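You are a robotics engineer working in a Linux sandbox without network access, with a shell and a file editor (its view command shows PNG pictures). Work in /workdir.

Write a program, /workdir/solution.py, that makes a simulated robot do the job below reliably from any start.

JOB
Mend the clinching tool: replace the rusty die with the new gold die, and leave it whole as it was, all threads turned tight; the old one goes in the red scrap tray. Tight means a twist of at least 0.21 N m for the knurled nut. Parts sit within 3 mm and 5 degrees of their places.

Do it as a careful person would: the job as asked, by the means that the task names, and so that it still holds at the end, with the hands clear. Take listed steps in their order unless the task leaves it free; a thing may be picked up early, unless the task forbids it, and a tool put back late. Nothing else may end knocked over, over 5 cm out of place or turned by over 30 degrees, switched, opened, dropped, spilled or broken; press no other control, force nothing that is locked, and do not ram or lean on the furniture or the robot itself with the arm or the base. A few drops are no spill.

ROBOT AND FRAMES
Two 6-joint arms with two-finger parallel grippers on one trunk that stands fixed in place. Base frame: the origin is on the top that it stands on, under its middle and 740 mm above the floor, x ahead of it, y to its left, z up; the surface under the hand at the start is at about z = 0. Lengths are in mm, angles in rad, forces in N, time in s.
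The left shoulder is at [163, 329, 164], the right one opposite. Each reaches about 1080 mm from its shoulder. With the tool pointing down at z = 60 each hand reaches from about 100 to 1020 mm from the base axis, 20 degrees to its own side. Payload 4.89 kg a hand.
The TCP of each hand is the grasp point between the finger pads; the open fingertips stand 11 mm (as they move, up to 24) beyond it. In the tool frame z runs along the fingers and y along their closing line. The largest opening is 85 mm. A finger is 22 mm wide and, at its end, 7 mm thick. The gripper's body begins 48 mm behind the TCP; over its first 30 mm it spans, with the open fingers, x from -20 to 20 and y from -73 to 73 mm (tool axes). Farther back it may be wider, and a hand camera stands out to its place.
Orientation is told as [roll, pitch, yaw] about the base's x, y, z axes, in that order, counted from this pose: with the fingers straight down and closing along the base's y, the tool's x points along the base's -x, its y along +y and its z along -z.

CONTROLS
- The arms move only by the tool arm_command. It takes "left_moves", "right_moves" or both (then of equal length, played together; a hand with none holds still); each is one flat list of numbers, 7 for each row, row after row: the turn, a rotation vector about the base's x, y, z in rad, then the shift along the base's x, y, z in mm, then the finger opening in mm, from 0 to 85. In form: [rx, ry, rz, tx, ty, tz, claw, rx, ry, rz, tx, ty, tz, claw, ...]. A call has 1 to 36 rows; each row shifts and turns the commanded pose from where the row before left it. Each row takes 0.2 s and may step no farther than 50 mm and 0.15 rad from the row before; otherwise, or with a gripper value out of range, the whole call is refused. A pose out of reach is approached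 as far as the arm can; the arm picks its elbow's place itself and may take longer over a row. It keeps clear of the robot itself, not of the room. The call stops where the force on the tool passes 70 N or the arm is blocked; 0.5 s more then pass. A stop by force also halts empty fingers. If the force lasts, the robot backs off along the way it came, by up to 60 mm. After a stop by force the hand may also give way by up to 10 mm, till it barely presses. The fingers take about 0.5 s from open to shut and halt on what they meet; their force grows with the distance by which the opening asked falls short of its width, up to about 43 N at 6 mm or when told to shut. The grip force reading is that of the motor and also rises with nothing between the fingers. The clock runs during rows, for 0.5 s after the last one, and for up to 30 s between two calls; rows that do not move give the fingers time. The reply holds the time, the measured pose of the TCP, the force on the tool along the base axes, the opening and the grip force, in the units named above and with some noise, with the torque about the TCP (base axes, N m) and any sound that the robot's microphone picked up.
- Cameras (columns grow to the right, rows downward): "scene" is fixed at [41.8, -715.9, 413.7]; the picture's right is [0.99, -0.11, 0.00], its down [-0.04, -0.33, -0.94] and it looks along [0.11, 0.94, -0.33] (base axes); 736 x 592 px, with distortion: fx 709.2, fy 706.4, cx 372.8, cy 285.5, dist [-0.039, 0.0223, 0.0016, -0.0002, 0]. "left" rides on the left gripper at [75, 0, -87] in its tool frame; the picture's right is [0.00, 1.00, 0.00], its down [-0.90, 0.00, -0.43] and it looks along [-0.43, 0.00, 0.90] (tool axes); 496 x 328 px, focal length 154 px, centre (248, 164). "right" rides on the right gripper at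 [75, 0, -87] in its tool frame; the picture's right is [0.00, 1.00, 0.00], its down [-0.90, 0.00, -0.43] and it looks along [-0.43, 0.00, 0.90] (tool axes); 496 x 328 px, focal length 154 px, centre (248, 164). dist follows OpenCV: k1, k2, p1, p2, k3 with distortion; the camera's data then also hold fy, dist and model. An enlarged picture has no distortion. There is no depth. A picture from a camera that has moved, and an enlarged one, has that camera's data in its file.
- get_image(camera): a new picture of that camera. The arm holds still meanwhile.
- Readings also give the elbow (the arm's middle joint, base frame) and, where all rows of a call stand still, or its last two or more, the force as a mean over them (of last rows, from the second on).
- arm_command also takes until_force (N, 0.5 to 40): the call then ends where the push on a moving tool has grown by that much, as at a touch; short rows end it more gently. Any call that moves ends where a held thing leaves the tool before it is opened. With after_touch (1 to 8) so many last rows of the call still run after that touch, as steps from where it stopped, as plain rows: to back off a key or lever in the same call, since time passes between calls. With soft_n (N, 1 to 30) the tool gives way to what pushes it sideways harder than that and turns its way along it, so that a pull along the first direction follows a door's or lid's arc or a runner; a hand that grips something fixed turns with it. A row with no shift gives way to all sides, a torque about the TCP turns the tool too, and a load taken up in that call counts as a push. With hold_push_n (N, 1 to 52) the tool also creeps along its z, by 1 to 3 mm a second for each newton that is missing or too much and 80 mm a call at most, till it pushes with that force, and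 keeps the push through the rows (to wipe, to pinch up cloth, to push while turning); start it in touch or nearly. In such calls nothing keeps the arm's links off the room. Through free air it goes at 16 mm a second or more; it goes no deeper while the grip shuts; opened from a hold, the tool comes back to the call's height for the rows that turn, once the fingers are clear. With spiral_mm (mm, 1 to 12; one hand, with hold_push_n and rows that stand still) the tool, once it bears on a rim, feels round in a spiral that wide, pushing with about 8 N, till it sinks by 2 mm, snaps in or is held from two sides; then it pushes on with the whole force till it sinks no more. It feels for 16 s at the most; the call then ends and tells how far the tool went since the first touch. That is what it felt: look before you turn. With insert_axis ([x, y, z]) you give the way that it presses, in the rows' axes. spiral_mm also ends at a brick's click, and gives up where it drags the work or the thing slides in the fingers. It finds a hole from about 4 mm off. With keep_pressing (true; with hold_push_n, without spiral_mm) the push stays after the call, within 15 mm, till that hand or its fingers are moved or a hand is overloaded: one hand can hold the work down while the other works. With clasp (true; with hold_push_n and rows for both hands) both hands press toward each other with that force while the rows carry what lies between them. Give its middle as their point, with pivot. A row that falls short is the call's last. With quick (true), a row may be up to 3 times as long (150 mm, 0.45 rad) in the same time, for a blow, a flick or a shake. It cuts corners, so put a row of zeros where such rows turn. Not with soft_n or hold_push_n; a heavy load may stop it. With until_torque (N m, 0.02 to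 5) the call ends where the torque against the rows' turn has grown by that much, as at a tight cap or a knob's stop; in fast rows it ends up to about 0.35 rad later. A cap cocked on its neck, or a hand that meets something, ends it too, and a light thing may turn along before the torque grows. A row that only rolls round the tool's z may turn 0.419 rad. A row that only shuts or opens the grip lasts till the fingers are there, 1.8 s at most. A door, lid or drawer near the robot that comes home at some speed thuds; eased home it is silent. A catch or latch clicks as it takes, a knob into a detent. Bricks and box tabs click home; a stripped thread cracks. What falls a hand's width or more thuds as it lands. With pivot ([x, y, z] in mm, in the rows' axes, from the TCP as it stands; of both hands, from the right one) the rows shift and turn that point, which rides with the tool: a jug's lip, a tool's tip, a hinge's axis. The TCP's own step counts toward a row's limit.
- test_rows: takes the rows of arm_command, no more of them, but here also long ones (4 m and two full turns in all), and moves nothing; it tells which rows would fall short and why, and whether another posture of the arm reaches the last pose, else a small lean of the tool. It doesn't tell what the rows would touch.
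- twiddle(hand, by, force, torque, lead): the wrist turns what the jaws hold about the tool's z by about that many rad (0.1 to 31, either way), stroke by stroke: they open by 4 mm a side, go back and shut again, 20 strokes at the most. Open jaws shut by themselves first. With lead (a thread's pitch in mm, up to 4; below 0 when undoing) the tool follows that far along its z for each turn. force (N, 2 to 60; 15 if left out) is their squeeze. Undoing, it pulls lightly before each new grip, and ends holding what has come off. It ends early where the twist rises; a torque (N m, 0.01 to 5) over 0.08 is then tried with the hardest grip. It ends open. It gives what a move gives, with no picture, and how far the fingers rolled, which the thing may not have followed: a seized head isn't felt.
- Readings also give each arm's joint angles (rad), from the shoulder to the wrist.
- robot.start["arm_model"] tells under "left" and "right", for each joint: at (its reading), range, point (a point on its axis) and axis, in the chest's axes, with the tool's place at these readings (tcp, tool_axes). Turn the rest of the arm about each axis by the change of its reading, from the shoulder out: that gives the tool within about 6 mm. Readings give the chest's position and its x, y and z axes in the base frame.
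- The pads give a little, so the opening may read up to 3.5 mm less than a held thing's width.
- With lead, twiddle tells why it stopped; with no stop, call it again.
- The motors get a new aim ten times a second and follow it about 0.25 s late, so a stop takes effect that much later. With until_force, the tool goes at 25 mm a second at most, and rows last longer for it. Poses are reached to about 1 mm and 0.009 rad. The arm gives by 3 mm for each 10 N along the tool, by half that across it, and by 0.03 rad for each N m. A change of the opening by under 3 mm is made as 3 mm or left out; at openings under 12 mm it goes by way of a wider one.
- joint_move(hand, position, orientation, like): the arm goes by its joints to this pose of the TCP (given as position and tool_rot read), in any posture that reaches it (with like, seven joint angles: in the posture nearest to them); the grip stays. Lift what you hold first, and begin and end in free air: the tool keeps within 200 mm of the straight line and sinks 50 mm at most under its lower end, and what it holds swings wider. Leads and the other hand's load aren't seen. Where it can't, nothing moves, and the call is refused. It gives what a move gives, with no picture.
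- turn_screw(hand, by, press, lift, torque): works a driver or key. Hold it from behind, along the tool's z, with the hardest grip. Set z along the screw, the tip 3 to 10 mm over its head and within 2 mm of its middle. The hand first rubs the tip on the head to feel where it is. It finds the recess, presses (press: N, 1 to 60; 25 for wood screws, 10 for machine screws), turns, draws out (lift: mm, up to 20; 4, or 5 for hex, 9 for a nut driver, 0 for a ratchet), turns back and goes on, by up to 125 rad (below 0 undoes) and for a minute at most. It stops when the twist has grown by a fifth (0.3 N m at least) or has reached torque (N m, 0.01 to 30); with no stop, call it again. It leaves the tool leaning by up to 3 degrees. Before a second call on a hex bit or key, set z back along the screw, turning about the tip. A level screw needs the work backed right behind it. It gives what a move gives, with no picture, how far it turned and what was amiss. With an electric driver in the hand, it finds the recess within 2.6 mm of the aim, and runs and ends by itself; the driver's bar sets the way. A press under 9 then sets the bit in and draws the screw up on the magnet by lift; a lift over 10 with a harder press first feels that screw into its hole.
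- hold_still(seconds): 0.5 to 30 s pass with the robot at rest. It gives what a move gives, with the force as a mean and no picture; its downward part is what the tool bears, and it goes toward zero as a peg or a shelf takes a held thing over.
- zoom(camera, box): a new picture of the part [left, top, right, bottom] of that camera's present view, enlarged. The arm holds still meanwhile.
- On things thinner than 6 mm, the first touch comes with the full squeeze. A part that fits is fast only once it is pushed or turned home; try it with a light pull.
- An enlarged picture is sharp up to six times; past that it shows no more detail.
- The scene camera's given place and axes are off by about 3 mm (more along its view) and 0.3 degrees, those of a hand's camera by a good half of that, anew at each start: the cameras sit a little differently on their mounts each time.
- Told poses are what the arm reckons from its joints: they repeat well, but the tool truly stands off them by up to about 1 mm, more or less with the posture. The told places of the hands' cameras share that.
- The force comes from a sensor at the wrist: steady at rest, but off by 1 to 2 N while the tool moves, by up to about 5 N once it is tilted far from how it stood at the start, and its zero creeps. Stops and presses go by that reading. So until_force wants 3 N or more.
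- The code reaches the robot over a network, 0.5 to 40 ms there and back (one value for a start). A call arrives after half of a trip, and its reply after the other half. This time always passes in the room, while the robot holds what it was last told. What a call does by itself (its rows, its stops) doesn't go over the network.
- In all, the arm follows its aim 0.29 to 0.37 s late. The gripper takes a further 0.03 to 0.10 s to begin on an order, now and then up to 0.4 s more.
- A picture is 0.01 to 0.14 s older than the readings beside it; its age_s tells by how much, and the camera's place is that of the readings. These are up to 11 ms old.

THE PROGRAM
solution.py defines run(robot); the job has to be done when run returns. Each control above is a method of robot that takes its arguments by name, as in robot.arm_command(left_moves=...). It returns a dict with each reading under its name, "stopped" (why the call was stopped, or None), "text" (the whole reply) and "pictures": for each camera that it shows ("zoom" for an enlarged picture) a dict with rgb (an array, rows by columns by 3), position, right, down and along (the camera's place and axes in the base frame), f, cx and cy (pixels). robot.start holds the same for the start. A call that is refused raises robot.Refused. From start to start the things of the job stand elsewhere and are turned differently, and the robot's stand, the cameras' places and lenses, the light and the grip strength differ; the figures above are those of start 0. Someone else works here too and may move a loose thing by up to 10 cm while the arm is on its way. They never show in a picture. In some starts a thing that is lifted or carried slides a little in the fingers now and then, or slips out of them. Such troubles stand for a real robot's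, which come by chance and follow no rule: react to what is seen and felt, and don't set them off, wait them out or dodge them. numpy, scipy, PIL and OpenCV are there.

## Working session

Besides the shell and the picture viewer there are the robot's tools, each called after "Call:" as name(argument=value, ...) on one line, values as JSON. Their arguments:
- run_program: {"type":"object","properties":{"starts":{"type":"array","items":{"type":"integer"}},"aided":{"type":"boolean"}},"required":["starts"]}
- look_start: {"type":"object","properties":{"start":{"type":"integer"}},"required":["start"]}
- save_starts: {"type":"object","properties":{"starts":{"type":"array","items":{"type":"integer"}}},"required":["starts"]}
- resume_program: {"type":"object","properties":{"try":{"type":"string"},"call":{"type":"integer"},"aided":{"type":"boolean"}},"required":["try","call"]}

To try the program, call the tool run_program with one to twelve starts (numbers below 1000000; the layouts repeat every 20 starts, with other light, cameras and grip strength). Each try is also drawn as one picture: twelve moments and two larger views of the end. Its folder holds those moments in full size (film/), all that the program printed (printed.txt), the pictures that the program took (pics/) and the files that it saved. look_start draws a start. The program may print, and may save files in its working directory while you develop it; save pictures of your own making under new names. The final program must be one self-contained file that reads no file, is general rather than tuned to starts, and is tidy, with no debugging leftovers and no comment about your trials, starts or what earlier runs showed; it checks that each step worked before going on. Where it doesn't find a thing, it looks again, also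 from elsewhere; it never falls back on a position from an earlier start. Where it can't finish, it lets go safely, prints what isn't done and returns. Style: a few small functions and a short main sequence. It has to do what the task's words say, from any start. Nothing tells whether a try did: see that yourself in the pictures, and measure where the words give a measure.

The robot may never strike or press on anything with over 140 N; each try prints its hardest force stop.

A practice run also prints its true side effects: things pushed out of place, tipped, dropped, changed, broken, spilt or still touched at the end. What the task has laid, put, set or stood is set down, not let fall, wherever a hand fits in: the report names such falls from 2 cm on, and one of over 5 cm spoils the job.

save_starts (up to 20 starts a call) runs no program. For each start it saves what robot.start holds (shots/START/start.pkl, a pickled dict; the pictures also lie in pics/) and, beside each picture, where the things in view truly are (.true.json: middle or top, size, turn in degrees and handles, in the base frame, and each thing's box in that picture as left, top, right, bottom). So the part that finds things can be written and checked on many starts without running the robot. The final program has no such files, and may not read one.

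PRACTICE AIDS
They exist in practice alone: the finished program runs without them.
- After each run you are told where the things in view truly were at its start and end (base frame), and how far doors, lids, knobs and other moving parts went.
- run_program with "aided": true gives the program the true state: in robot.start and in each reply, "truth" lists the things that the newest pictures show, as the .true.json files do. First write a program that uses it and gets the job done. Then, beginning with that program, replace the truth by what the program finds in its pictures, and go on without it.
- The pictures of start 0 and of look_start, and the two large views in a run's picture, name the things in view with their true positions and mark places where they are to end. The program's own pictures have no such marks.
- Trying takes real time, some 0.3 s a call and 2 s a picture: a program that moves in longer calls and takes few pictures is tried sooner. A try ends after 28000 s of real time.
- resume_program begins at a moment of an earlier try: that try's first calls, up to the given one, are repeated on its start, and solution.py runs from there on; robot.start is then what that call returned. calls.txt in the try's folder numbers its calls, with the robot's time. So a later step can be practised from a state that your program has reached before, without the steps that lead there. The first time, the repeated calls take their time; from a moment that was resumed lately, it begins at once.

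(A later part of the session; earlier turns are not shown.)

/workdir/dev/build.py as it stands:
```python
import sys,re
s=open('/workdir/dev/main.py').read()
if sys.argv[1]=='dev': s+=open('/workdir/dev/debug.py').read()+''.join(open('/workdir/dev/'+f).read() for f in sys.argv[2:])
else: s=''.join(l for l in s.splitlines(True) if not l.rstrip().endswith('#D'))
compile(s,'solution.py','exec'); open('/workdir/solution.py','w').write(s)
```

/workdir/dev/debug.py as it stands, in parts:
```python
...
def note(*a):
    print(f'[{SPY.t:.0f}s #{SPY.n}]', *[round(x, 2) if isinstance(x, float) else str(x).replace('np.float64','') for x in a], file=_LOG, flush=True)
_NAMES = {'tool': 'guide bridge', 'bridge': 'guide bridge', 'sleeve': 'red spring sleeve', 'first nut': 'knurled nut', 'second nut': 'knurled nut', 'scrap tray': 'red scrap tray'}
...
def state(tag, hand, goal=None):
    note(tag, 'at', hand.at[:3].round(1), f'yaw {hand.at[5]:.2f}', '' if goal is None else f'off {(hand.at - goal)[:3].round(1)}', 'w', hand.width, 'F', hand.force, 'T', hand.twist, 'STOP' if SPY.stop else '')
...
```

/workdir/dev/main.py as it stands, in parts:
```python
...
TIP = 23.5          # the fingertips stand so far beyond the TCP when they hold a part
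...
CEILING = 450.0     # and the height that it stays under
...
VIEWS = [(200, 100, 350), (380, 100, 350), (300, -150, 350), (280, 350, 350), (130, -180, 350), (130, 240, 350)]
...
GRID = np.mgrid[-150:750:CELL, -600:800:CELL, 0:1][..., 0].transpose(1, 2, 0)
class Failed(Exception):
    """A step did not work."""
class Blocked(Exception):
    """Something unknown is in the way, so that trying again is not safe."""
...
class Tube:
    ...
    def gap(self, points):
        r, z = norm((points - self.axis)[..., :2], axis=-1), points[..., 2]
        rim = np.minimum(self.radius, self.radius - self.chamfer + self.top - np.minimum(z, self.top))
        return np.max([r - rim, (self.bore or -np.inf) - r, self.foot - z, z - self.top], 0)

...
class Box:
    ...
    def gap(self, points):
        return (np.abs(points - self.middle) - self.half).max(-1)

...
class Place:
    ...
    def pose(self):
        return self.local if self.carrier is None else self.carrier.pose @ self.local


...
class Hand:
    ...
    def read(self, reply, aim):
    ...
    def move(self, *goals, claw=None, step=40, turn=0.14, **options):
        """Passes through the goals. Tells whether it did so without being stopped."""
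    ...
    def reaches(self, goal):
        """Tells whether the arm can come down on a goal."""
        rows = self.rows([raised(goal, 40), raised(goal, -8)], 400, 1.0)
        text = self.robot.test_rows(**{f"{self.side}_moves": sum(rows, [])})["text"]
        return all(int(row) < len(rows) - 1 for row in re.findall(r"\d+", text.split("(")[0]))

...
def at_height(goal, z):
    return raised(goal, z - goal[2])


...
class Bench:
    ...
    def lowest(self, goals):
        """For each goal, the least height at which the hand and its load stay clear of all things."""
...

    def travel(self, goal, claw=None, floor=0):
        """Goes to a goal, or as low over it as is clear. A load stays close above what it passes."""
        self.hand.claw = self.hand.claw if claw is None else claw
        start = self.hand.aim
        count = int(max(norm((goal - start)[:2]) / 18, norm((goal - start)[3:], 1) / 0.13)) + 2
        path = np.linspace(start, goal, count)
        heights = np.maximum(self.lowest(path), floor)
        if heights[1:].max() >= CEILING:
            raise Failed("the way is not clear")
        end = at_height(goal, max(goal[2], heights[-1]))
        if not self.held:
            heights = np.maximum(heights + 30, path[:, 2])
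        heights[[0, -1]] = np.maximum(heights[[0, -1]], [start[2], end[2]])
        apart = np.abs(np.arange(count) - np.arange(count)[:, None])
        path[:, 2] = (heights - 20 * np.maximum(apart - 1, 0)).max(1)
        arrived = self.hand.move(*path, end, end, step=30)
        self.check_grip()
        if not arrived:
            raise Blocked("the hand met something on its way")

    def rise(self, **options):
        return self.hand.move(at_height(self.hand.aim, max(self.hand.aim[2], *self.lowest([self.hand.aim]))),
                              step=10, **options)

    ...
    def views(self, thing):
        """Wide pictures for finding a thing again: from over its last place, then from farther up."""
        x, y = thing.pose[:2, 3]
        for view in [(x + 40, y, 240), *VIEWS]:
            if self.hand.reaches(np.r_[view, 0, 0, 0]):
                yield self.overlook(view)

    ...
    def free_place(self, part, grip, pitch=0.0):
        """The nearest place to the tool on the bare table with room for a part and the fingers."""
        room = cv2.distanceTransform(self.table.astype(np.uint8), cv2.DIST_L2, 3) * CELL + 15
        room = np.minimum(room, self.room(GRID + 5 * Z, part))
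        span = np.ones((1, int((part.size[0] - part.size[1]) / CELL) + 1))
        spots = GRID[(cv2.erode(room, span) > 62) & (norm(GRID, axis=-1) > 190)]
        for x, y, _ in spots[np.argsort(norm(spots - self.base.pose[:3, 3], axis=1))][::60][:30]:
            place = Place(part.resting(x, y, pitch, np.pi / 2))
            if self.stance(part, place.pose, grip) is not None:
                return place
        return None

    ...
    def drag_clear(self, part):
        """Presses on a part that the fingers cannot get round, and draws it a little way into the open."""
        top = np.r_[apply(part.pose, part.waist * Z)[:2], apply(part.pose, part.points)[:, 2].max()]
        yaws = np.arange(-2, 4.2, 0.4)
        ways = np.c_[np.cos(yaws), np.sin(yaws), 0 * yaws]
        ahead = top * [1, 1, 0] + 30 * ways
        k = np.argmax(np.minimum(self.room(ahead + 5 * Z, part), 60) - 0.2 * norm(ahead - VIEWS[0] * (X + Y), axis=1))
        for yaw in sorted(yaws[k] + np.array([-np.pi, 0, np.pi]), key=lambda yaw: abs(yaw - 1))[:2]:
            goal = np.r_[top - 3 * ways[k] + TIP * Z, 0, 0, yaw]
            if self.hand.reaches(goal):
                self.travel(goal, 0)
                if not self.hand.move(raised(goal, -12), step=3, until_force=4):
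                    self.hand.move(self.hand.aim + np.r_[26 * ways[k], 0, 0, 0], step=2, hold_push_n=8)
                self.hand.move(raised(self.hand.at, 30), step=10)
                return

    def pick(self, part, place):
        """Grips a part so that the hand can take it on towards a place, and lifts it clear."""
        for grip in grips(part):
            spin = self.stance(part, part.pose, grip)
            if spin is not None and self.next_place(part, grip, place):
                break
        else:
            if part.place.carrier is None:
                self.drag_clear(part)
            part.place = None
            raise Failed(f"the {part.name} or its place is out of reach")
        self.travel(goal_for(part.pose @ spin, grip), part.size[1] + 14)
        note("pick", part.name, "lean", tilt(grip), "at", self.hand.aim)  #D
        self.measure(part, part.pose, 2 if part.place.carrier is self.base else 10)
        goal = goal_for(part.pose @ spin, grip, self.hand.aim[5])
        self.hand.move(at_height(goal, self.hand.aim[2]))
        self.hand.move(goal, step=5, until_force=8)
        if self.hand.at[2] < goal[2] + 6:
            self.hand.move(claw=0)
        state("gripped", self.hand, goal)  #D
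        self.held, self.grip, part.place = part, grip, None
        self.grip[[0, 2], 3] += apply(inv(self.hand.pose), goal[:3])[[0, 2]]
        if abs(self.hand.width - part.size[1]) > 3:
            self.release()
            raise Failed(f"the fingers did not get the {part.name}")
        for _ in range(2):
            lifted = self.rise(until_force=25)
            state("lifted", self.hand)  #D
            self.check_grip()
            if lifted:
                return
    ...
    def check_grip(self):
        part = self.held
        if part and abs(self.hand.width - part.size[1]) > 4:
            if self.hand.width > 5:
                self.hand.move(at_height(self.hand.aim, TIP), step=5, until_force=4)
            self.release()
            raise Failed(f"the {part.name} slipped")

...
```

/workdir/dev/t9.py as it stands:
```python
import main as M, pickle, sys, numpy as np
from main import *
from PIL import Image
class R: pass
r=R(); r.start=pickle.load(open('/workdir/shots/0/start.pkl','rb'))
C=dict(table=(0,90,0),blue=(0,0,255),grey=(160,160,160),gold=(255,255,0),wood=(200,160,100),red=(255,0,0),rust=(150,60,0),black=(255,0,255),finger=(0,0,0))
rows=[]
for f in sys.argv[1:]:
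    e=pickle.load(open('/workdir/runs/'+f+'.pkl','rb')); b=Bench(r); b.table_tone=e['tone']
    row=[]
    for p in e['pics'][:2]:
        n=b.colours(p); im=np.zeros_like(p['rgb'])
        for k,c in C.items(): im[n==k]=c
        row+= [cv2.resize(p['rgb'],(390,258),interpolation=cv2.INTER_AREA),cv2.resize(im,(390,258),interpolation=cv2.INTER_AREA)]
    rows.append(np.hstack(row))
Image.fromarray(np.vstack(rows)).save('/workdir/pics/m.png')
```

```bash
cd /workdir; grep -h -B1 -A1 "held thing left" runs/01[3-7]_*/log.txt | sed -E 's/ +/ /g; s/\[ /[/g' | cut -c1-150; python3 - <<'E'
s=open('/workdir/dev/main.py').read()
def rep(a,b,n=1):
    global s
    assert s.count(a)==n,(s.count(a),a)
    s=s.replace(a,b)
rep("for view in [(x + 40, y, 240), *VIEWS]:","for view in [(min(x + 40, 420), y, 240), *VIEWS]:")
rep("(norm(GRID, axis=-1) > 190)","(norm(GRID, axis=-1) > 210)")
a=s.index("        self.hand.move(goal, step=5, until_force=8)\n        if self.hand.at[2] < goal[2] + 6:"); b=s.index('        state("gripped"')
s=s[:a]+'''        self.hand.move(goal, step=5, until_force=8)
        if self.hand.at[2] > goal[2] + 6:
            self.rise()
            self.drag_clear(part)
            raise Failed(f"the fingers did not get round the {part.name}")
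        self.hand.move(claw=0)
'''+s[b:]
rep('''            if part.place.carrier is None:
                self.drag_clear(part)
            part.place = None
''','''            self.drag_clear(part)
''')
rep('''        """Presses on a part that the fingers cannot get round, and draws it a little way into the open."""
''','''        """Presses on a loose part that the fingers cannot get round, and draws it a little way into the open."""
        loose, part.place = part.place.carrier is None, None
''')
rep('''            if self.hand.reaches(goal):
                self.travel(goal, 0)''','''            if loose and self.hand.reaches(goal):
                self.travel(goal, 0)''')
open('/workdir/dev/main.py','w').write(s)
E
python3 dev/build.py dev
```

```text
[40s #30] lifted at [279.2 144.3 167.7] yaw 1.57 w 28.1 F [-0.7 -0.6 -1. ] T -0.07 
[42s #32] ! ['heard: thud, thud', 'stopped in row 9 (right hand): the held thing left the tool; the commanded pose is now the measured one']
[42s #32] Traceback (most recent call last):
--
[341s #236] lifted at [193.8 351.5 45.6] yaw 2.10 w 27.5 F [-0.8 0.3 -1.6] T -0.01 
[343s #239] ! ['stopped in row 7 (right hand): the held thing left the tool; the commanded pose is now the measured one']
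[346s #241] TROUBLE the gold die slipped
--
[413s #298] lifted at [39.4 185.5 37.1] yaw 1.57 w 36.0 F [-0.5 -0.3 -5.7] T -0.01 
[416s #301] ! ['stopped in row 13 (right hand): the held thing left the tool; the commanded pose is now the measured one']
[419s #303] TROUBLE the bridge slipped
--
[53s #20] lifted at [229.6 99.1 165.1] yaw 1.57 w 28.0 F [-0.2 -0.4 -0.5] T -0.01 
[55s #23] ! ['stopped in row 9 (right hand): the held thing left the tool; the commanded pose is now the measured one']
[57s #25] TROUBLE the punch slipped
--
[82s #45] gripped at [303.1 281.5 33.5] yaw 1.77 off [0.2 -0.2 -0.6] w 28.0 F [-0.9 0.5 1.3] T 0.02 
[84s #46] ! ['stopped in row 4 (right hand): the held thing left the tool; the commanded pose is now the measured one']
[84s #46] lifted at [303.2 281.5 64.6] yaw 1.77 w 0.0 F [-0.4 0.5 0.9] T -0.01 STOP
```

```bash
cd /workdir; python3 - <<'E'
s=open('/workdir/dev/main.py').read()
a=s.index("    def travel(self"); b=s.index('    def rise')
s=s[:a]+'''    def course(self, *corners):
        """Goals along straight lines through the corners, each as low as is clear."""
        legs = [np.linspace(a, b, int(max(norm((b - a)[:2]) / 18, norm((b - a)[3:], 1) / 0.13)) + 2)[1:]
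                for a, b in zip(corners, corners[1:])]
        path = np.vstack([corners[0], *legs])
        path[:, 2] = self.lowest(path)
        return path

    def travel(self, goal, claw=None, floor=0):
        """Goes to a goal, or as low over it as is clear. A load goes low, and rather round the tool than over it."""
        self.hand.claw = self.hand.claw if claw is None else claw
        start, side = self.hand.aim, np.r_[85 * self.base.pose[:3, 1], 0, 0, 0] if self.held else 0
        bends = [end + way for end in (start, goal) if self.held and self.base.gap(end[:3] * (X + Y)) < 0
                 for way in (side, -side) if self.hand.reaches(end + way)]
        path = min([self.course(start, goal)] + [self.course(start, bend, goal) for bend in bends],
                   key=lambda path: norm(np.maximum(path[:, 2], floor) - TIP))
        if path[1:, 2].max() >= CEILING:
            raise Failed("the way is not clear")
        heights = np.maximum(path[:, 2], floor)
        end = at_height(goal, max(goal[2], heights[-1]))
        if not self.held:
            heights = np.maximum(heights + 30, np.linspace(start[2], goal[2], len(path)))
        heights[[0, -1]] = np.maximum(heights[[0, -1]], [start[2], end[2]])
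        count = np.arange(len(path))
        path[:, 2] = (heights - 20 * np.maximum(np.abs(count - count[:, None]) - 1, 0)).max(1)
        note("travel", len(bends), len(path), path[::3, :3].round().astype(int).tolist()) if self.held else 0  #D
        arrived = self.hand.move(*path, end, end, step=30)
        self.check_grip()
        if not arrived:
            raise Blocked("the hand met something on its way")

'''+s[b:]
open('/workdir/dev/main.py','w').write(s)
E
python3 dev/build.py dev
```

```text
(no output)
```

Call:
run_program(starts=[60,72,76,77,78,79], aided=true)

```text
start 60: the program ran to its end; ended at 603 s after 416 calls; force stops 0; side effects: none; picture: runs/019_start60/film.png
truly, at the start (base frame, mm): gold die middle [86.0, 44.0, 13.0], turned -21.0 degrees; guide bridge middle [180.0, 200.0, 53.0], turned -90.0 degrees; red spring sleeve middle [180.0, 200.0, 71.0], turned -90.0 degrees; punch middle [180.0, 200.0, 70.0], turned -90.0 degrees; knurled nut middle [180.0, 260.0, 65.0], turned -90.0 degrees; knurled nut middle [180.0, 140.0, 65.0], turned -90.0 degrees; red scrap tray top [167.0, -113.0, 4.0], turned -52.0 degrees; leaflet middle [489.0, 129.0, 133.0], turned -80.0 degrees; parts block middle [260.0, 580.0, 13.0], turned -90.0 degrees
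truly, at the end (base frame, mm): guide bridge middle [180.0, 200.0, 53.0], turned -90.0 degrees; red spring sleeve middle [181.0, 200.0, 71.0], turned -89.0 degrees; punch middle [181.0, 200.0, 70.0], turned -81.0 degrees; knurled nut middle [180.0, 260.0, 64.0], turned -26.0 degrees; knurled nut middle [180.0, 140.0, 64.0], turned -42.0 degrees; rusty die middle [167.0, -115.0, 17.0], turned -83.0 degrees; red scrap tray top [167.0, -113.0, 4.0], turned -52.0 degrees; leaflet middle [489.0, 129.0, 133.0], turned -80.0 degrees; red scrap tray middle [167.0, -113.0, 18.0], turned -52.0 degrees
The tool is mended.

start 72: the program ran to its end; ended at 1895 s after 1158 calls; force stops 0; side effects: none; picture: runs/019_start72/film.png
truly, at the start (base frame, mm): gold die middle [262.0, 165.0, 13.0], turned -153.0 degrees; guide bridge middle [180.0, 150.0, 53.0], turned -90.0 degrees; red spring sleeve middle [180.0, 150.0, 71.0], turned -90.0 degrees; punch middle [180.0, 150.0, 70.0], turned -90.0 degrees; knurled nut middle [180.0, 210.0, 65.0], turned -90.0 degrees; knurled nut middle [180.0, 90.0, 65.0], turned -90.0 degrees; red scrap tray top [191.0, -267.0, 4.0], turned -81.0 degrees; leaflet middle [487.0, 115.0, 133.0], turned -86.0 degrees; parts block middle [260.0, 530.0, 13.0], turned -90.0 degrees
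truly, at the end (base frame, mm): guide bridge middle [180.0, 150.0, 53.0], turned -90.0 degrees; red spring sleeve middle [180.0, 150.0, 71.0], turned -90.0 degrees; punch middle [180.0, 150.0, 70.0], turned -90.0 degrees; knurled nut middle [180.0, 210.0, 64.0], turned 169.0 degrees; knurled nut middle [180.0, 90.0, 64.0], turned -28.0 degrees; leaflet middle [487.0, 115.0, 133.0], turned -86.0 degrees
The tool is mended.

start 76: the program ran to its end; ended at 613 s after 400 calls; force stops 0; side effects: none; picture: runs/019_start76/film.png
truly, at the start (base frame, mm): gold die middle [222.0, 324.0, 13.0], turned 35.0 degrees; guide bridge middle [180.0, 150.0, 53.0], turned -90.0 degrees; red spring sleeve middle [180.0, 150.0, 71.0], turned -90.0 degrees; punch middle [180.0, 150.0, 70.0], turned -90.0 degrees; knurled nut middle [180.0, 210.0, 65.0], turned -90.0 degrees; knurled nut middle [180.0, 90.0, 65.0], turned -90.0 degrees; rusty die middle [180.0, 150.0, 27.0], turned -90.0 degrees; red scrap tray top [240.0, -129.0, 4.0], turned -95.0 degrees; leaflet middle [468.0, 184.0, 133.0], turned -102.0 degrees; parts block middle [260.0, 530.0, 13.0], turned -90.0 degrees; red scrap tray middle [240.0, -129.0, 18.0], turned -95.0 degrees
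truly, at the end (base frame, mm): gold die middle [180.0, 150.0, 27.0], turned 35.0 degrees; guide bridge middle [180.0, 150.0, 53.0], turned -90.0 degrees; red spring sleeve middle [180.0, 150.0, 71.0], turned -90.0 degrees; punch middle [180.0, 150.0, 70.0], turned -89.0 degrees; knurled nut middle [180.0, 210.0, 64.0], turned -29.0 degrees; knurled nut middle [180.0, 90.0, 64.0], turned -30.0 degrees; rusty die middle [241.0, -131.0, 17.0], turned -64.0 degrees; red scrap tray top [241.0, -129.0, 4.0], turned -95.0 degrees; leaflet middle [468.0, 184.0, 133.0], turned -102.0 degrees; red scrap tray middle [241.0, -129.0, 18.0], turned -95.0 degrees
The tool is mended.

start 77: the program ran to its end; ended at 615 s after 394 calls; force stops 0; side effects: none; picture: runs/019_start77/film.png
truly, at the start (base frame, mm): guide bridge middle [280.0, 100.0, 53.0], turned -90.0 degrees; red spring sleeve middle [280.0, 100.0, 71.0], turned -90.0 degrees; punch middle [280.0, 100.0, 70.0], turned -90.0 degrees; knurled nut middle [280.0, 160.0, 65.0], turned -90.0 degrees; knurled nut middle [280.0, 40.0, 65.0], turned -90.0 degrees; red scrap tray top [267.0, -270.0, 4.0], turned -114.0 degrees; leaflet middle [580.0, -11.0, 133.0], turned -95.0 degrees; parts block middle [360.0, 480.0, 13.0], turned -90.0 degrees
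truly, at the end (base frame, mm): guide bridge middle [280.0, 100.0, 53.0], turned -90.0 degrees; red spring sleeve middle [280.0, 100.0, 71.0], turned -90.0 degrees; punch middle [280.0, 100.0, 70.0], turned -90.0 degrees; knurled nut middle [280.0, 160.0, 64.0], turned -28.0 degrees; knurled nut middle [280.0, 40.0, 64.0], turned -24.0 degrees; leaflet middle [580.0, -11.0, 133.0], turned -95.0 degrees; red scrap tray middle [267.0, -270.0, 18.0], turned -114.0 degrees
The tool is mended.

start 78: the program ran to its end; ended at 626 s after 405 calls; force stops 0; side effects: none; picture: runs/019_start78/film.png
truly, at the start (base frame, mm): gold die middle [150.0, 268.0, 13.0], turned 33.0 degrees; guide bridge middle [280.0, 0.0, 53.0], turned -90.0 degrees; red spring sleeve middle [280.0, 0.0, 71.0], turned -90.0 degrees; punch middle [280.0, 0.0, 70.0], turned -90.0 degrees; knurled nut middle [280.0, 60.0, 65.0], turned -90.0 degrees; knurled nut middle [280.0, -60.0, 65.0], turned -90.0 degrees; red scrap tray top [332.0, -264.0, 4.0], turned -123.0 degrees; leaflet middle [568.0, -106.0, 133.0], turned -86.0 degrees; parts block middle [360.0, 380.0, 13.0], turned -90.0 degrees; red scrap tray middle [332.0, -264.0, 18.0], turned -123.0 degrees
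truly, at the end (base frame, mm): guide bridge middle [280.0, 1.0, 53.0], turned -90.0 degrees; red spring sleeve middle [280.0, 0.0, 71.0], turned -50.0 degrees; punch middle [280.0, 1.0, 70.0], turned -90.0 degrees; knurled nut middle [280.0, 60.0, 64.0], turned -31.0 degrees; knurled nut middle [280.0, -60.0, 64.0], turned -26.0 degrees; rusty die middle [331.0, -263.0, 17.0], turned -64.0 degrees; red scrap tray top [332.0, -264.0, 4.0], turned -123.0 degrees; leaflet middle [568.0, -106.0, 133.0], turned -86.0 degrees; red scrap tray middle [332.0, -264.0, 18.0], turned -123.0 degrees
The tool is mended.

start 79: the program ran to its end; ended at 659 s after 462 calls; force stops 0; side effects: none; picture: runs/019_start79/film.png
truly, at the start (base frame, mm): gold die middle [192.0, 170.0, 13.0], turned -16.0 degrees; guide bridge middle [180.0, 0.0, 53.0], turned -90.0 degrees; red spring sleeve middle [180.0, 0.0, 71.0], turned -90.0 degrees; punch middle [180.0, 0.0, 70.0], turned -90.0 degrees; knurled nut middle [180.0, 60.0, 65.0], turned -90.0 degrees; knurled nut middle [180.0, -60.0, 65.0], turned -90.0 degrees; red scrap tray top [378.0, -346.0, 4.0], turned -105.0 degrees; leaflet middle [399.0, 40.0, 133.0], turned -98.0 degrees; red scrap tray middle [378.0, -346.0, 18.0], turned -105.0 degrees; parts block middle [260.0, 380.0, 13.0], turned -90.0 degrees
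truly, at the end (base frame, mm): guide bridge middle [180.0, 0.0, 53.0], turned -89.0 degrees; red spring sleeve middle [180.0, 0.0, 71.0], turned -90.0 degrees; punch middle [180.0, 0.0, 70.0], turned -89.0 degrees; knurled nut middle [180.0, 60.0, 64.0], turned -27.0 degrees; knurled nut middle [180.0, -60.0, 64.0], turned -59.0 degrees; rusty die middle [378.0, -345.0, 17.0], turned -73.0 degrees; red scrap tray top [378.0, -346.0, 4.0], turned -105.0 degrees; leaflet middle [399.0, 40.0, 133.0], turned -98.0 degrees
The tool is mended.
```

```bash
cd /workdir; grep -E "=====|TROUBLE|twists|seated|examine|!" runs/019_start72/log.txt | grep -v "torque grew" | sed -E 's/ +/ /g; s/\[ /[/g; s/np.float64//g' | cut -c1-170 | head -90; echo; grep -E "TROUBLE|twists|seated|done up|!" runs/019_start79/log.txt | grep -v "torque grew"| sed -E 's/ +/ /g' | cut -c1-170;  grep -c -E "TROUBLE|!.*reach" runs/019_*/log.txt
```

```text
[0s #0] ===== move the left arm aside
[6s #1] ===== find the things
[14s #5] ===== measure the tool
[29s #9] ===== take out the punch
[51s #27] ===== take off the sleeve
[71s #45] ===== take off the first nut
[176s #104] ===== take off the second nut
[279s #161] ===== take off the bridge
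[299s #178] ===== scrap the rusty die
[323s #221] ===== seat the gold die
[342s #238] ===== put on the bridge
[363s #255] ===== tighten the first nut
[447s #302] seated at [181.6 89.6 84.3] yaw -0.58 w 26.7 F [-0.2 -0.4 -0.2] T -0.16 STOP
[459s #314] twists [(0.15), (0.19), (0.26), (0.25), (0.34), (0.33), (0.41)]
[461s #317] ===== tighten the second nut
[465s #321] TROUBLE the second nut is not where it should be
[479s #330] examined second nut [282.98 167.85 0. ]
[498s #336] examined second nut [294.15 236.54 0. ]
[536s #358] examined second nut [216.15 230.11 0. ]
[557s #364] examined second nut [216.25 150.11 0. ]
[576s #370] examined second nut [146.15 230.02 0. ]
[596s #376] examined second nut [146.25 150.02 0. ]
[614s #382] examined second nut [216.35 70.11 0. ]
[634s #388] examined second nut [146.35 70.02 0. ]
[654s #407] examined second nut [261.66 459.91 0. ]
[664s #436] examined second nut [261.67 529.91 0. ]
[681s #443] examined second nut [184.04 -233.04 0. ]
[690s #469] examined second nut [195.52 -302.1 0. ]
[690s #469] TROUBLE the second nut was not found
[709s #478] examined second nut [283.18 168.34 0. ]
[728s #484] examined second nut [294.15 236.54 0. ]
[767s #506] examined second nut [216.15 230.11 0. ]
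[788s #512] examined second nut [216.25 150.11 0. ]
[807s #518] examined second nut [146.15 230.02 0. ]
[827s #524] examined second nut [146.25 150.02 0. ]
[846s #530] examined second nut [216.35 70.11 0. ]
[866s #536] examined second nut [146.35 70.02 0. ]
[887s #555] examined second nut [261.66 459.91 0. ]
[896s #584] examined second nut [261.67 529.91 0. ]
[914s #591] examined second nut [184.04 -233.04 0. ]
[922s #617] examined second nut [195.52 -302.1 0. ]
[922s #617] TROUBLE the second nut was not found
[940s #626] examined second nut [283.38 168.2 0. ]
[960s #632] examined second nut [294.15 236.54 0. ]
[998s #654] examined second nut [216.15 230.11 0. ]
[1019s #660] examined second nut [216.25 150.11 0. ]
[1038s #666] examined second nut [146.15 230.02 0. ]
[1058s #672] examine second nut [146.4 118.3 30.1] yaw -9.1 tilt 80 r 0.46 ([180.0, 90.0], 56.0, -28.0, 0)
[1075s #677] TROUBLE the second nut or its place is out of reach
[1089s #686] examined second nut [200.88 -188.76 0. ]
[1108s #692] examined second nut [282.53 169.06 0. ]
[1128s #698] examined second nut [154.81 118.02 0. ]
[1167s #720] examined second nut [146.25 150.02 0. ]
[1187s #726] examined second nut [146.35 70.02 0. ]
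[1206s #732] examined second nut [216.25 150.11 0. ]
[1226s #738] examined second nut [216.35 70.11 0. ]
[1246s #744] examined second nut [146.15 230.02 0. ]
[1267s #750] examined second nut [216.15 230.11 0. ]
[1289s #756] examined second nut [184.04 -233.04 0. ]
[1312s #776] examined second nut [261.66 459.91 0. ]
[1330s #803] examined second nut [195.52 -302.1 0. ]
[1342s #830] examined second nut [261.67 529.91 0. ]
[1342s #830] TROUBLE the second nut was not found
[1360s #839] examined second nut [183.89 -192.23 0. ]
[1378s #845] examined second nut [282.16 168. 0. ]
[1398s #851] examined second nut [154.81 118.02 0. ]
[1436s #873] examined second nut [146.25 150.02 0. ]
[1456s #879] examined second nut [146.35 70.02 0. ]
[1476s #885] examined second nut [216.25 150.11 0. ]
[1496s #891] examined second nut [216.35 70.11 0. ]
[1516s #897] examined second nut [146.15 230.02 0. ]
[1537s #903] examined second nut [216.15 230.11 0. ]
[1558s #909] examined second nut [184.04 -233.04 0. ]
[1582s #929] examined second nut [261.66 459.91 0. ]
[1600s #956] examined second nut [195.52 -302.1 0. ]
[1612s #983] examined second nut [261.67 529.91 0. ]
[1612s #983] TROUBLE the second nut was not found
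[1630s #992] examined second nut [189.06 -191.06 0. ]
[1649s #998] examine second nut [283.9 167.1 19. ] yaw -180.0 tilt 175 r 0.60 ([282.0, 169.0], 0.0, -6.0, 0)
[1678s #1015] TROUBLE the second nut is not where it should be
[1694s #1024] examine second nut [294.3 163.7 14.3] yaw 93.6 tilt 91 r 0.81 ([293.0, 155.0], -3.0, -1.0, 90)
[1703s #1030] ! ['the right forearm leant on something, up to 68 N', 'hardest press of base, trunk or arm so far: 66 N', 'stops so far: 1', 'stopped in row 9 (right hand)
[1705s #1031] ! ['the right forearm leant on something, up to 8 N', 'hardest press of base, trunk or arm so far: 66 N', 'stops so far: 1']
[1713s #1033] ! ['hardest press of base, trunk or arm so far: 66 N', 'stops so far: 1']
[1714s #1034] ! ['hardest press of base, trunk or arm so far: 66 N', 'stops so far: 1']
[1715s #1035] ! ['hardest press of base, trunk or arm so far: 66 N', 'stops so far: 1']
[1719s #1036] ! ['hardest press of base, trunk or arm so far: 66 N', 'stops so far: 1']
[1720s #1037] ! ['hardest press of base, trunk or arm so far: 66 N', 'stops so far: 1']
[1720s #1037] TROUBLE the fingers did not get round the second nut
[1724s #1039] ! ['hardest press of base, trunk or arm so far: 66 N', 'stops so far: 1']

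[341s #263] TROUBLE the gold die is not where it should be
[432s #329] done up at [179.9 -60.3 84. ] yaw -1.91 w 27.6 F [-0.4 -0.2 0.3] T 0.07 
[441s #333] done up at [180. -60.2 84.2] yaw -1.91 w 28.1 F [-0.3 0.4 0.3] T 0.07 
[450s #337] done up at [180.1 -60.3 83.8] yaw -1.91 w 27.6 F [-0.8 -0.1 0.1] T 0.06 
[460s #341] done up at [180.2 -59.7 84.3] yaw -1.92 w 27.1 F [-0.9 -0.2 3.1] T 0.06 
[469s #345] done up at [180. -59.8 84.5] yaw -1.92 w 28.1 F [-0.5 -0.5 3. ] T 0.06 
[478s #349] done up at [180.2 -60. 83.7] yaw -1.91 w 27.6 F [0. 0.5 0.3] T 0.07 
[486s #353] seated at [180. -60.1 84.4] yaw -0.64 w 27.1 F [-0.7 -2.2 1.2] T -0.12 STOP
[494s #360] twists [(0.31), (0.36), (0.42)]
[528s #386] done up at [179.9 60.2 84.2] yaw -1.75 w 26.9 F [-0.2 0.4 0.6] T 0.06 
[537s #390] done up at [180.1 60.1 84.3] yaw -1.75 w 27.6 F [-0.2 -0.3 3.1] T 0.06 
[546s #394] done up at [180. 60.1 83.9] yaw -1.75 w 28.1 F [0.1 0. 0. ] T 0.06 
[555s #398] done up at [179.9 59.8 84.3] yaw -1.75 w 27.1 F [0. 0.1 0.7] T 0.04 
[565s #403] done up at [179.9 60. 84.4] yaw -1.75 w 27.6 F [0. 0. 3.] T 0.07 
[576s #407] done up at [180.2 60.1 83.8] yaw -1.75 w 28.1 F [ 0.4 -0.2 0.1] T 0.07 
[585s #411] seated at [179.7 59.9 84.5] yaw -0.49 w 27.1 F [-0.1 0.7 0.5] T -0.07 STOP
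[595s #421] twists [(0.23), (0.23), (0.3), (0.3), (0.39), (0.44)]
[620s #439] ! ['the right tool went since the first touch: [-0.7, 0.7, 0.2]', 'stopped in row 1 (right hand): it sank and bears again, or is held from two sides; the comm
[654s #457] ! ['the right tool went since the first touch: [1.4, -0.1, 0.1]', 'stopped in row 1 (right hand): it sank and bears again, or is held from two sides; the comm
runs/019_start60/log.txt:0
runs/019_start72/log.txt:8
runs/019_start76/log.txt:0
runs/019_start77/log.txt:0
runs/019_start78/log.txt:1
runs/019_start79/log.txt:1
```

```bash
cd /workdir; grep -E "second nut" runs/019_start72/log.txt | head -16 | sed -E 's/ +/ /g; s/\[ /[/g' | cut -c1-170; awk -F'[[s]' '$2>=1640' runs/019_start72/log.txt | grep -v "hardest press of base, trunk or arm so far: 66 N', 'stops so far: 1'\]$" | sed -E 's/ +/ /g; s/\[ /[/g; s/np.float64//g' | cut -c1-200 | head -60; ls runs/019_start72/o03[12]*; grep "#102[5-9]\|#1030" runs/019_start72/log.txt | cut -c1-500 | tail -2
```

```text
[176s #104] ===== take off the second nut
[265s #147] pick second nut lean 0.0 at [181.13 210.08 116.47 0. -0. 1.57]
[265s #148] measure second nut [181.2 209.4 64. ] yaw 90.1 r 0.44 d [0.04 -0.67 0. ] rot [0. 0. 0.] ([180.0, 210.0], 64.0, -6.0, 0)
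[274s #156] kept second nut [294.1 237.2 11.8] yaw 90.1 r 0.56 d [0.49 -0.52 -0. ] rot [0. 0. 0.] ([293.0, 237.0], 11.0, -6.0, 0)
[274s #156] slid second nut [294. 237.1 12.2] yaw 90.1 r 0.57 d [0.31 -0.5 0.41] rot [0. -0.01 -0. ] ([293.0, 237.0], 11.0, -6.0, 0)
[279s #161] measure second nut [294.2 236.5 0. ] yaw 90.0 r 0.48 d [0.15 -0.46 0. ] rot [0. 0. 0.] ([293.0, 236.0], 0.0, -6.0, 0)
[461s #317] ===== tighten the second nut
[465s #320] pick second nut lean 0.0 at [294.17 236.47 52.38 0. 0. 1.57]
[465s #321] measure second nut [284.2 245.2 0. ] yaw 90.0 r 0.06 d [-9.94 8.65 0. ] rot [0. 0. 0.] ([282.0, 169.0], 0.0, -6.0, 0)
[465s #321] TROUBLE the second nut is not where it should be
[469s #324] blobs second nut [(array([283., 168.]), 12)]
[479s #330] examined second nut [282.98 167.85 0. ]
[498s #336] examined second nut [294.15 236.54 0. ]
[509s #339] blobs second nut [(array([283., 168.]), 6)]
[512s #342] blobs second nut [(array([283., 169.]), 13)]
[516s #345] blobs second nut [(array([283., 169.]), 10)]
[1649s #998] examine second nut [283.9 167.1 19. ] yaw -180.0 tilt 175 r 0.60 ([282.0, 169.0], 0.0, -6.0, 0)
[1663s #1001] pick second nut lean 2.35 at [289.3 180. 47.53 -0. 0.79 1.14]
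[1663s #1002] measure second nut [282.8 167. 17. ] yaw -84.4 tilt 180 r 0.41 d [-1.04 -0.74 0. ] rot [0. 0. 0.] ([282.0, 169.0], 0.0, -6.0, 0)
[1667s #1005] gripped at [288.4 179.1 25.5] yaw 1.14 off [0.4 0.7 -0.3] w 27.3 F [-0.2 -0.4 0.6] T 0.01 
[1668s #1006] lifted at [288.3 179.1 37.3] yaw 1.14 w 27.3 F [-0.3 -0.3 -0.8] T -0.02 
[1668s #1008] travel 0 17 [[288, 179, 40], [289, 170, 46], [290, 162, 48], [291, 153, 49], [293, 144, 47], [294, 136, 43]]
[1673s #1010] kept second nut [295.1 141.2 26.5] yaw 8.1 tilt 90 r 0.27 d [0.8 -0.8 -0. ] rot [0. 0. 0.] ([294.0, 149.0], 9.0, -1.0, 90)
[1673s #1010] slid second nut [294.6 136.8 28.4] yaw -87.5 tilt 97 r 0.48 d [-0.97 -0.37 4.47] rot [-0. 0.13 0. ] ([294.0, 149.0], 9.0, -1.0, 90)
[1676s #1012] lowered at [294.1 135.4 24.7] yaw 1.56 off [0.5 -0.1 0.8] w 27.3 F [1.3 0.8 2. ] T 0.18 STOP
[1678s #1015] measure second nut [294.6 144.1 13.8] yaw 95.3 tilt 90 r 0.29 d [0.65 2.61 0. ] rot [0. 0. 0.09] ([293.0, 155.0], -3.0, -1.0, 90)
[1678s #1015] TROUBLE the second nut is not where it should be
[1684s #1018] blobs second nut [(array([294., 154.]), 10)]
[1694s #1024] examine second nut [294.3 163.7 14.3] yaw 93.6 tilt 91 r 0.81 ([293.0, 155.0], -3.0, -1.0, 90)
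[1700s #1027] pick second nut lean 0.5 at [293.7 135.14 66.12 0. 1.07 -1.58]
[1700s #1028] measure second nut [294.1 164.9 13.8] yaw -89.9 tilt 90 r 0.56 d [-0.18 1.21 0. ] rot [0. -0. 0.] ([293.0, 155.0], -3.0, -1.0, 90)
[1703s #1030] ! ['the right forearm leant on something, up to 68 N', 'hardest press of base, trunk or arm so far: 66 N', 'stops so far: 1', 'stopped in row 9 (right hand): the arm was blocked (forearm
[1720s #1037] TROUBLE the fingers did not get round the second nut
[1724s #1040] blobs second nut [(array([293., 130.]), 8)]
[1734s #1046] examine second nut [294.2 139.9 13.6] yaw 93.4 tilt 91 r 0.81 ([293.0, 131.0], -4.0, -1.0, 90)
[1740s #1049] pick second nut lean 0.7 at [293.52 112.81 52.09 0. 0.87 -1.59]
[1740s #1050] measure second nut [293.9 140.8 13.8] yaw -89.8 tilt 90 r 0.55 d [-0.25 0.86 0. ] rot [0. -0. 0.] ([293.0, 131.0], -4.0, -1.0, 90)
[1744s #1053] gripped at [292.7 113.6 26. ] yaw -1.59 off [-0.6 -0.2 0.1] w 26.7 F [0.6 0.4 1.1] T 0.15 
[1745s #1054] lifted at [292.7 114. 37.4] yaw -1.59 w 26.7 F [1.2 0.4 -0.2] T 0.16 
[1745s #1056] travel 0 38 [[293, 114, 38], [293, 116, 41], [293, 118, 43], [293, 120, 44], [293, 122, 45], [293, 124, 45], [293, 125, 46], [294, 127, 46], [294, 129, 46], [294, 131, 45], [294, 133, 44
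[1755s #1059] kept second nut [293.3 148.7 12.3] yaw 90.2 r 0.28 d [0.8 -0.71 0. ] rot [0. 0. 0.] ([292.0, 148.0], 12.0, -165.0, 0)
[1755s #1059] slid second nut [293. 150.6 12.3] yaw 90.2 r 0.61 d [2.28 -0.39 -1.23] rot [-0. 0. -0.] ([292.0, 148.0], 12.0, -165.0, 0)
[1758s #1061] lowered at [293.6 135.3 26.7] yaw 1.57 off [-0. 0.1 0. ] w 26.7 F [0.8 0.2 0.9] T 0.12 STOP
[1760s #1064] measure second nut [293.7 149.1 0. ] yaw 90.0 r 0.59 d [-0.29 -0.88 0. ] rot [0. 0. 0.] ([293.0, 148.0], 0.0, -165.0, 0)
[1763s #1067] pick second nut lean 0.0 at [293.71 148.99 52.35 -0. 0. 1.57]
[1763s #1068] measure second nut [294.1 147.5 0. ] yaw 90.0 r 0.47 d [0.42 -1.61 0. ] rot [0. 0. 0.] ([293.0, 148.0], 0.0, -165.0, 0)
[1767s #1071] gripped at [294.2 147.6 26.2] yaw 1.57 off [0.1 0.1 0.2] w 26.7 F [0.3 0. 0.3] T 0.02 
[1768s #1072] lifted at [294.1 147.3 38.2] yaw 1.57 w 26.7 F [-0.2 -0.5 -1.1] T 0.0 
[1768s #1074] travel 0 9 [[294, 147, 38], [252, 171, 79], [209, 194, 110]]
[1771s #1076] kept second nut [181.2 210.5 84. ] yaw 90.0 r 0.50 d [0.55 -0.21 -0. ] rot [0. 0. 0.] ([180.0, 210.0], 84.0, -165.0, 1)
[1771s #1076] slid second nut [181.2 210.9 83.7] yaw 90.0 r 0.50 d [0.99 -0.25 -0.31] rot [-0. -0.01 0. ] ([180.0, 210.0], 84.0, -165.0, 1)
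[1774s #1078] lowered at [181.1 209.9 89.7] yaw 1.57 off [0.1 0.3 -0.5] w 26.7 F [0.2 0.2 1.1] T 0.01 STOP
[1776s #1081] measure second nut [181.3 209.8 64. ] yaw 90.1 r 0.47 d [0.09 -0.31 0. ] rot [0. 0. 0.] ([180.0, 210.0], 64.0, -165.0, 0)
[1788s #1087] done up at [180.9 209.9 83.8] yaw -1.63 w 27.6 F [0.3 -0.4 0.2] T 0.03 
[1797s #1091] done up at [180.8 209.8 83.5] yaw -1.63 w 27.6 F [-0.4 -0.4 0. ] T 0.03 
[1806s #1095] done up at [180.7 209.4 83.8] yaw -1.63 w 26.7 F [-0.1 -0.4 -0.1] T 0.03 
[1815s #1099] done up at [180.9 209.8 83.8] yaw -1.63 w 27.6 F [0.1 -0.3 0.4] T 0.02 
[1825s #1104] done up at [180.9 209.8 84.4] yaw -1.64 w 27.6 F [0.3 -0.5 2.9] T 0.03 
[1834s #1108] done up at [180.7 209.7 84.2] yaw -1.63 w 27.3 F [-0.3 -1.1 2.7] T 0.03 
[1844s #1113] ! ['hardest press of base, trunk or arm so far: 66 N', 'stops so far: 1', 'stopped in row 13 (right hand): the torque grew by the amount asked; the commanded pose is now the measured one
[1844s #1113] seated at [180.8 210. 84.2] yaw -0.43 w 27.3 F [-0.4 -0.3 0.4] T -0.38 STOP
[1850s #1119] twists [(0.37), (0.42)]
[1853s #1122] measure second nut [181.2 209.7 56.9] yaw 90.1 r 0.44 d [0.02 -0.37 0.87] rot [0. 0. 0.] ([180.0, 210.0], 56.0, 169.0, 0)
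[1853s #1122] ===== put on the sleeve
[1856s #1125] pick sleeve lean 0.0 at [69.13 200.95 65.29 -0. 0. 1.57]
[1856s #1126] measure sleeve [68.9 200.8 0. ] yaw 90.0 r 0.64 d [-0.05 -0.15 0. ] rot [0. 0. 0.] ([68.0, 200.0], 0.0, -90.0, 0)
[1860s #1129] gripped at [69.3 200.6 31.7] yaw 1.58 off [0.4 -0.2 0.2] w 28.5 F [0. -0.4 0.7] T 0.02 
[1862s #1130] lifted at [69.1 200.3 43.8] yaw 1.58 w 28.5 F [0.2 -0.4 -0.2] T -0.01 
[1862s #1132] travel 0 8 [[69, 201, 44], [117, 179, 91], [165, 157, 105]]
[1864s #1134] kept sleeve [180.8 151.3 73.3] yaw 89.8 r 0.46 d [0.64 -0.49 -0. ] rot [0. 0. 0.] ([180.0, 151.0], 73.0, -90.0, 0)
[1864s #1134] slid sleeve [180.8 151.5 73.1] yaw 89.8 r 0.46 d [0.85 -0.47 -0.23] rot [0. -0. 0.] ([180.0, 151.0], 73.0, -90.0, 0)
[1867s #1136] lowered at [181.1 149.5 87.9] yaw 1.57 off [0.3 0.3 0.2] w 28.5 F [0.3 0.2 0.8] T 0.01 STOP
[1870s #1139] measure sleeve [181.3 149.8 56. ] yaw 90.1 r 0.64 d [0.09 -0.23 0. ] rot [0. 0. 0.] ([180.0, 150.0], 56.0, -90.0, 0)
[1870s #1139] ===== put in the punch
[1875s #1142] pick punch lean 0.0 at [261.34 455.7 95.97 0. 0. 1.57]
[1875s #1143] measure punch [261.2 455. 5. ] yaw 90.0 r 0.57 d [-0.08 -0.42 0. ] rot [0. 0. 0.] ([260.0, 455.0], 5.0, -90.0, 0)
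runs/019_start72/o0317.jpg
runs/019_start72/o0317.pkl
runs/019_start72/o0321.jpg
runs/019_start72/o0321.pkl
[1700s #1028] measure second nut [294.1 164.9  13.8] yaw -89.9 tilt 90 r 0.56 d [-0.18  1.21  0.  ] rot [ 0. -0.  0.] ([293.0, 155.0], -3.0, -1.0, 90)
[1703s #1030]   ! ['the right forearm leant on something, up to 68 N', 'hardest press of base, trunk or arm so far: 66 N', 'stops so far: 1', 'stopped in row 9 (right hand): the arm was blocked (forearm on something outside); the commanded pose is now the measured one']
```

```bash
cd /workdir/dev; python3 t9.py 019_start72/e0330 019_start72/e0998 019_start72/e0672 019_start72/e0686
```

```text
(no output)
```

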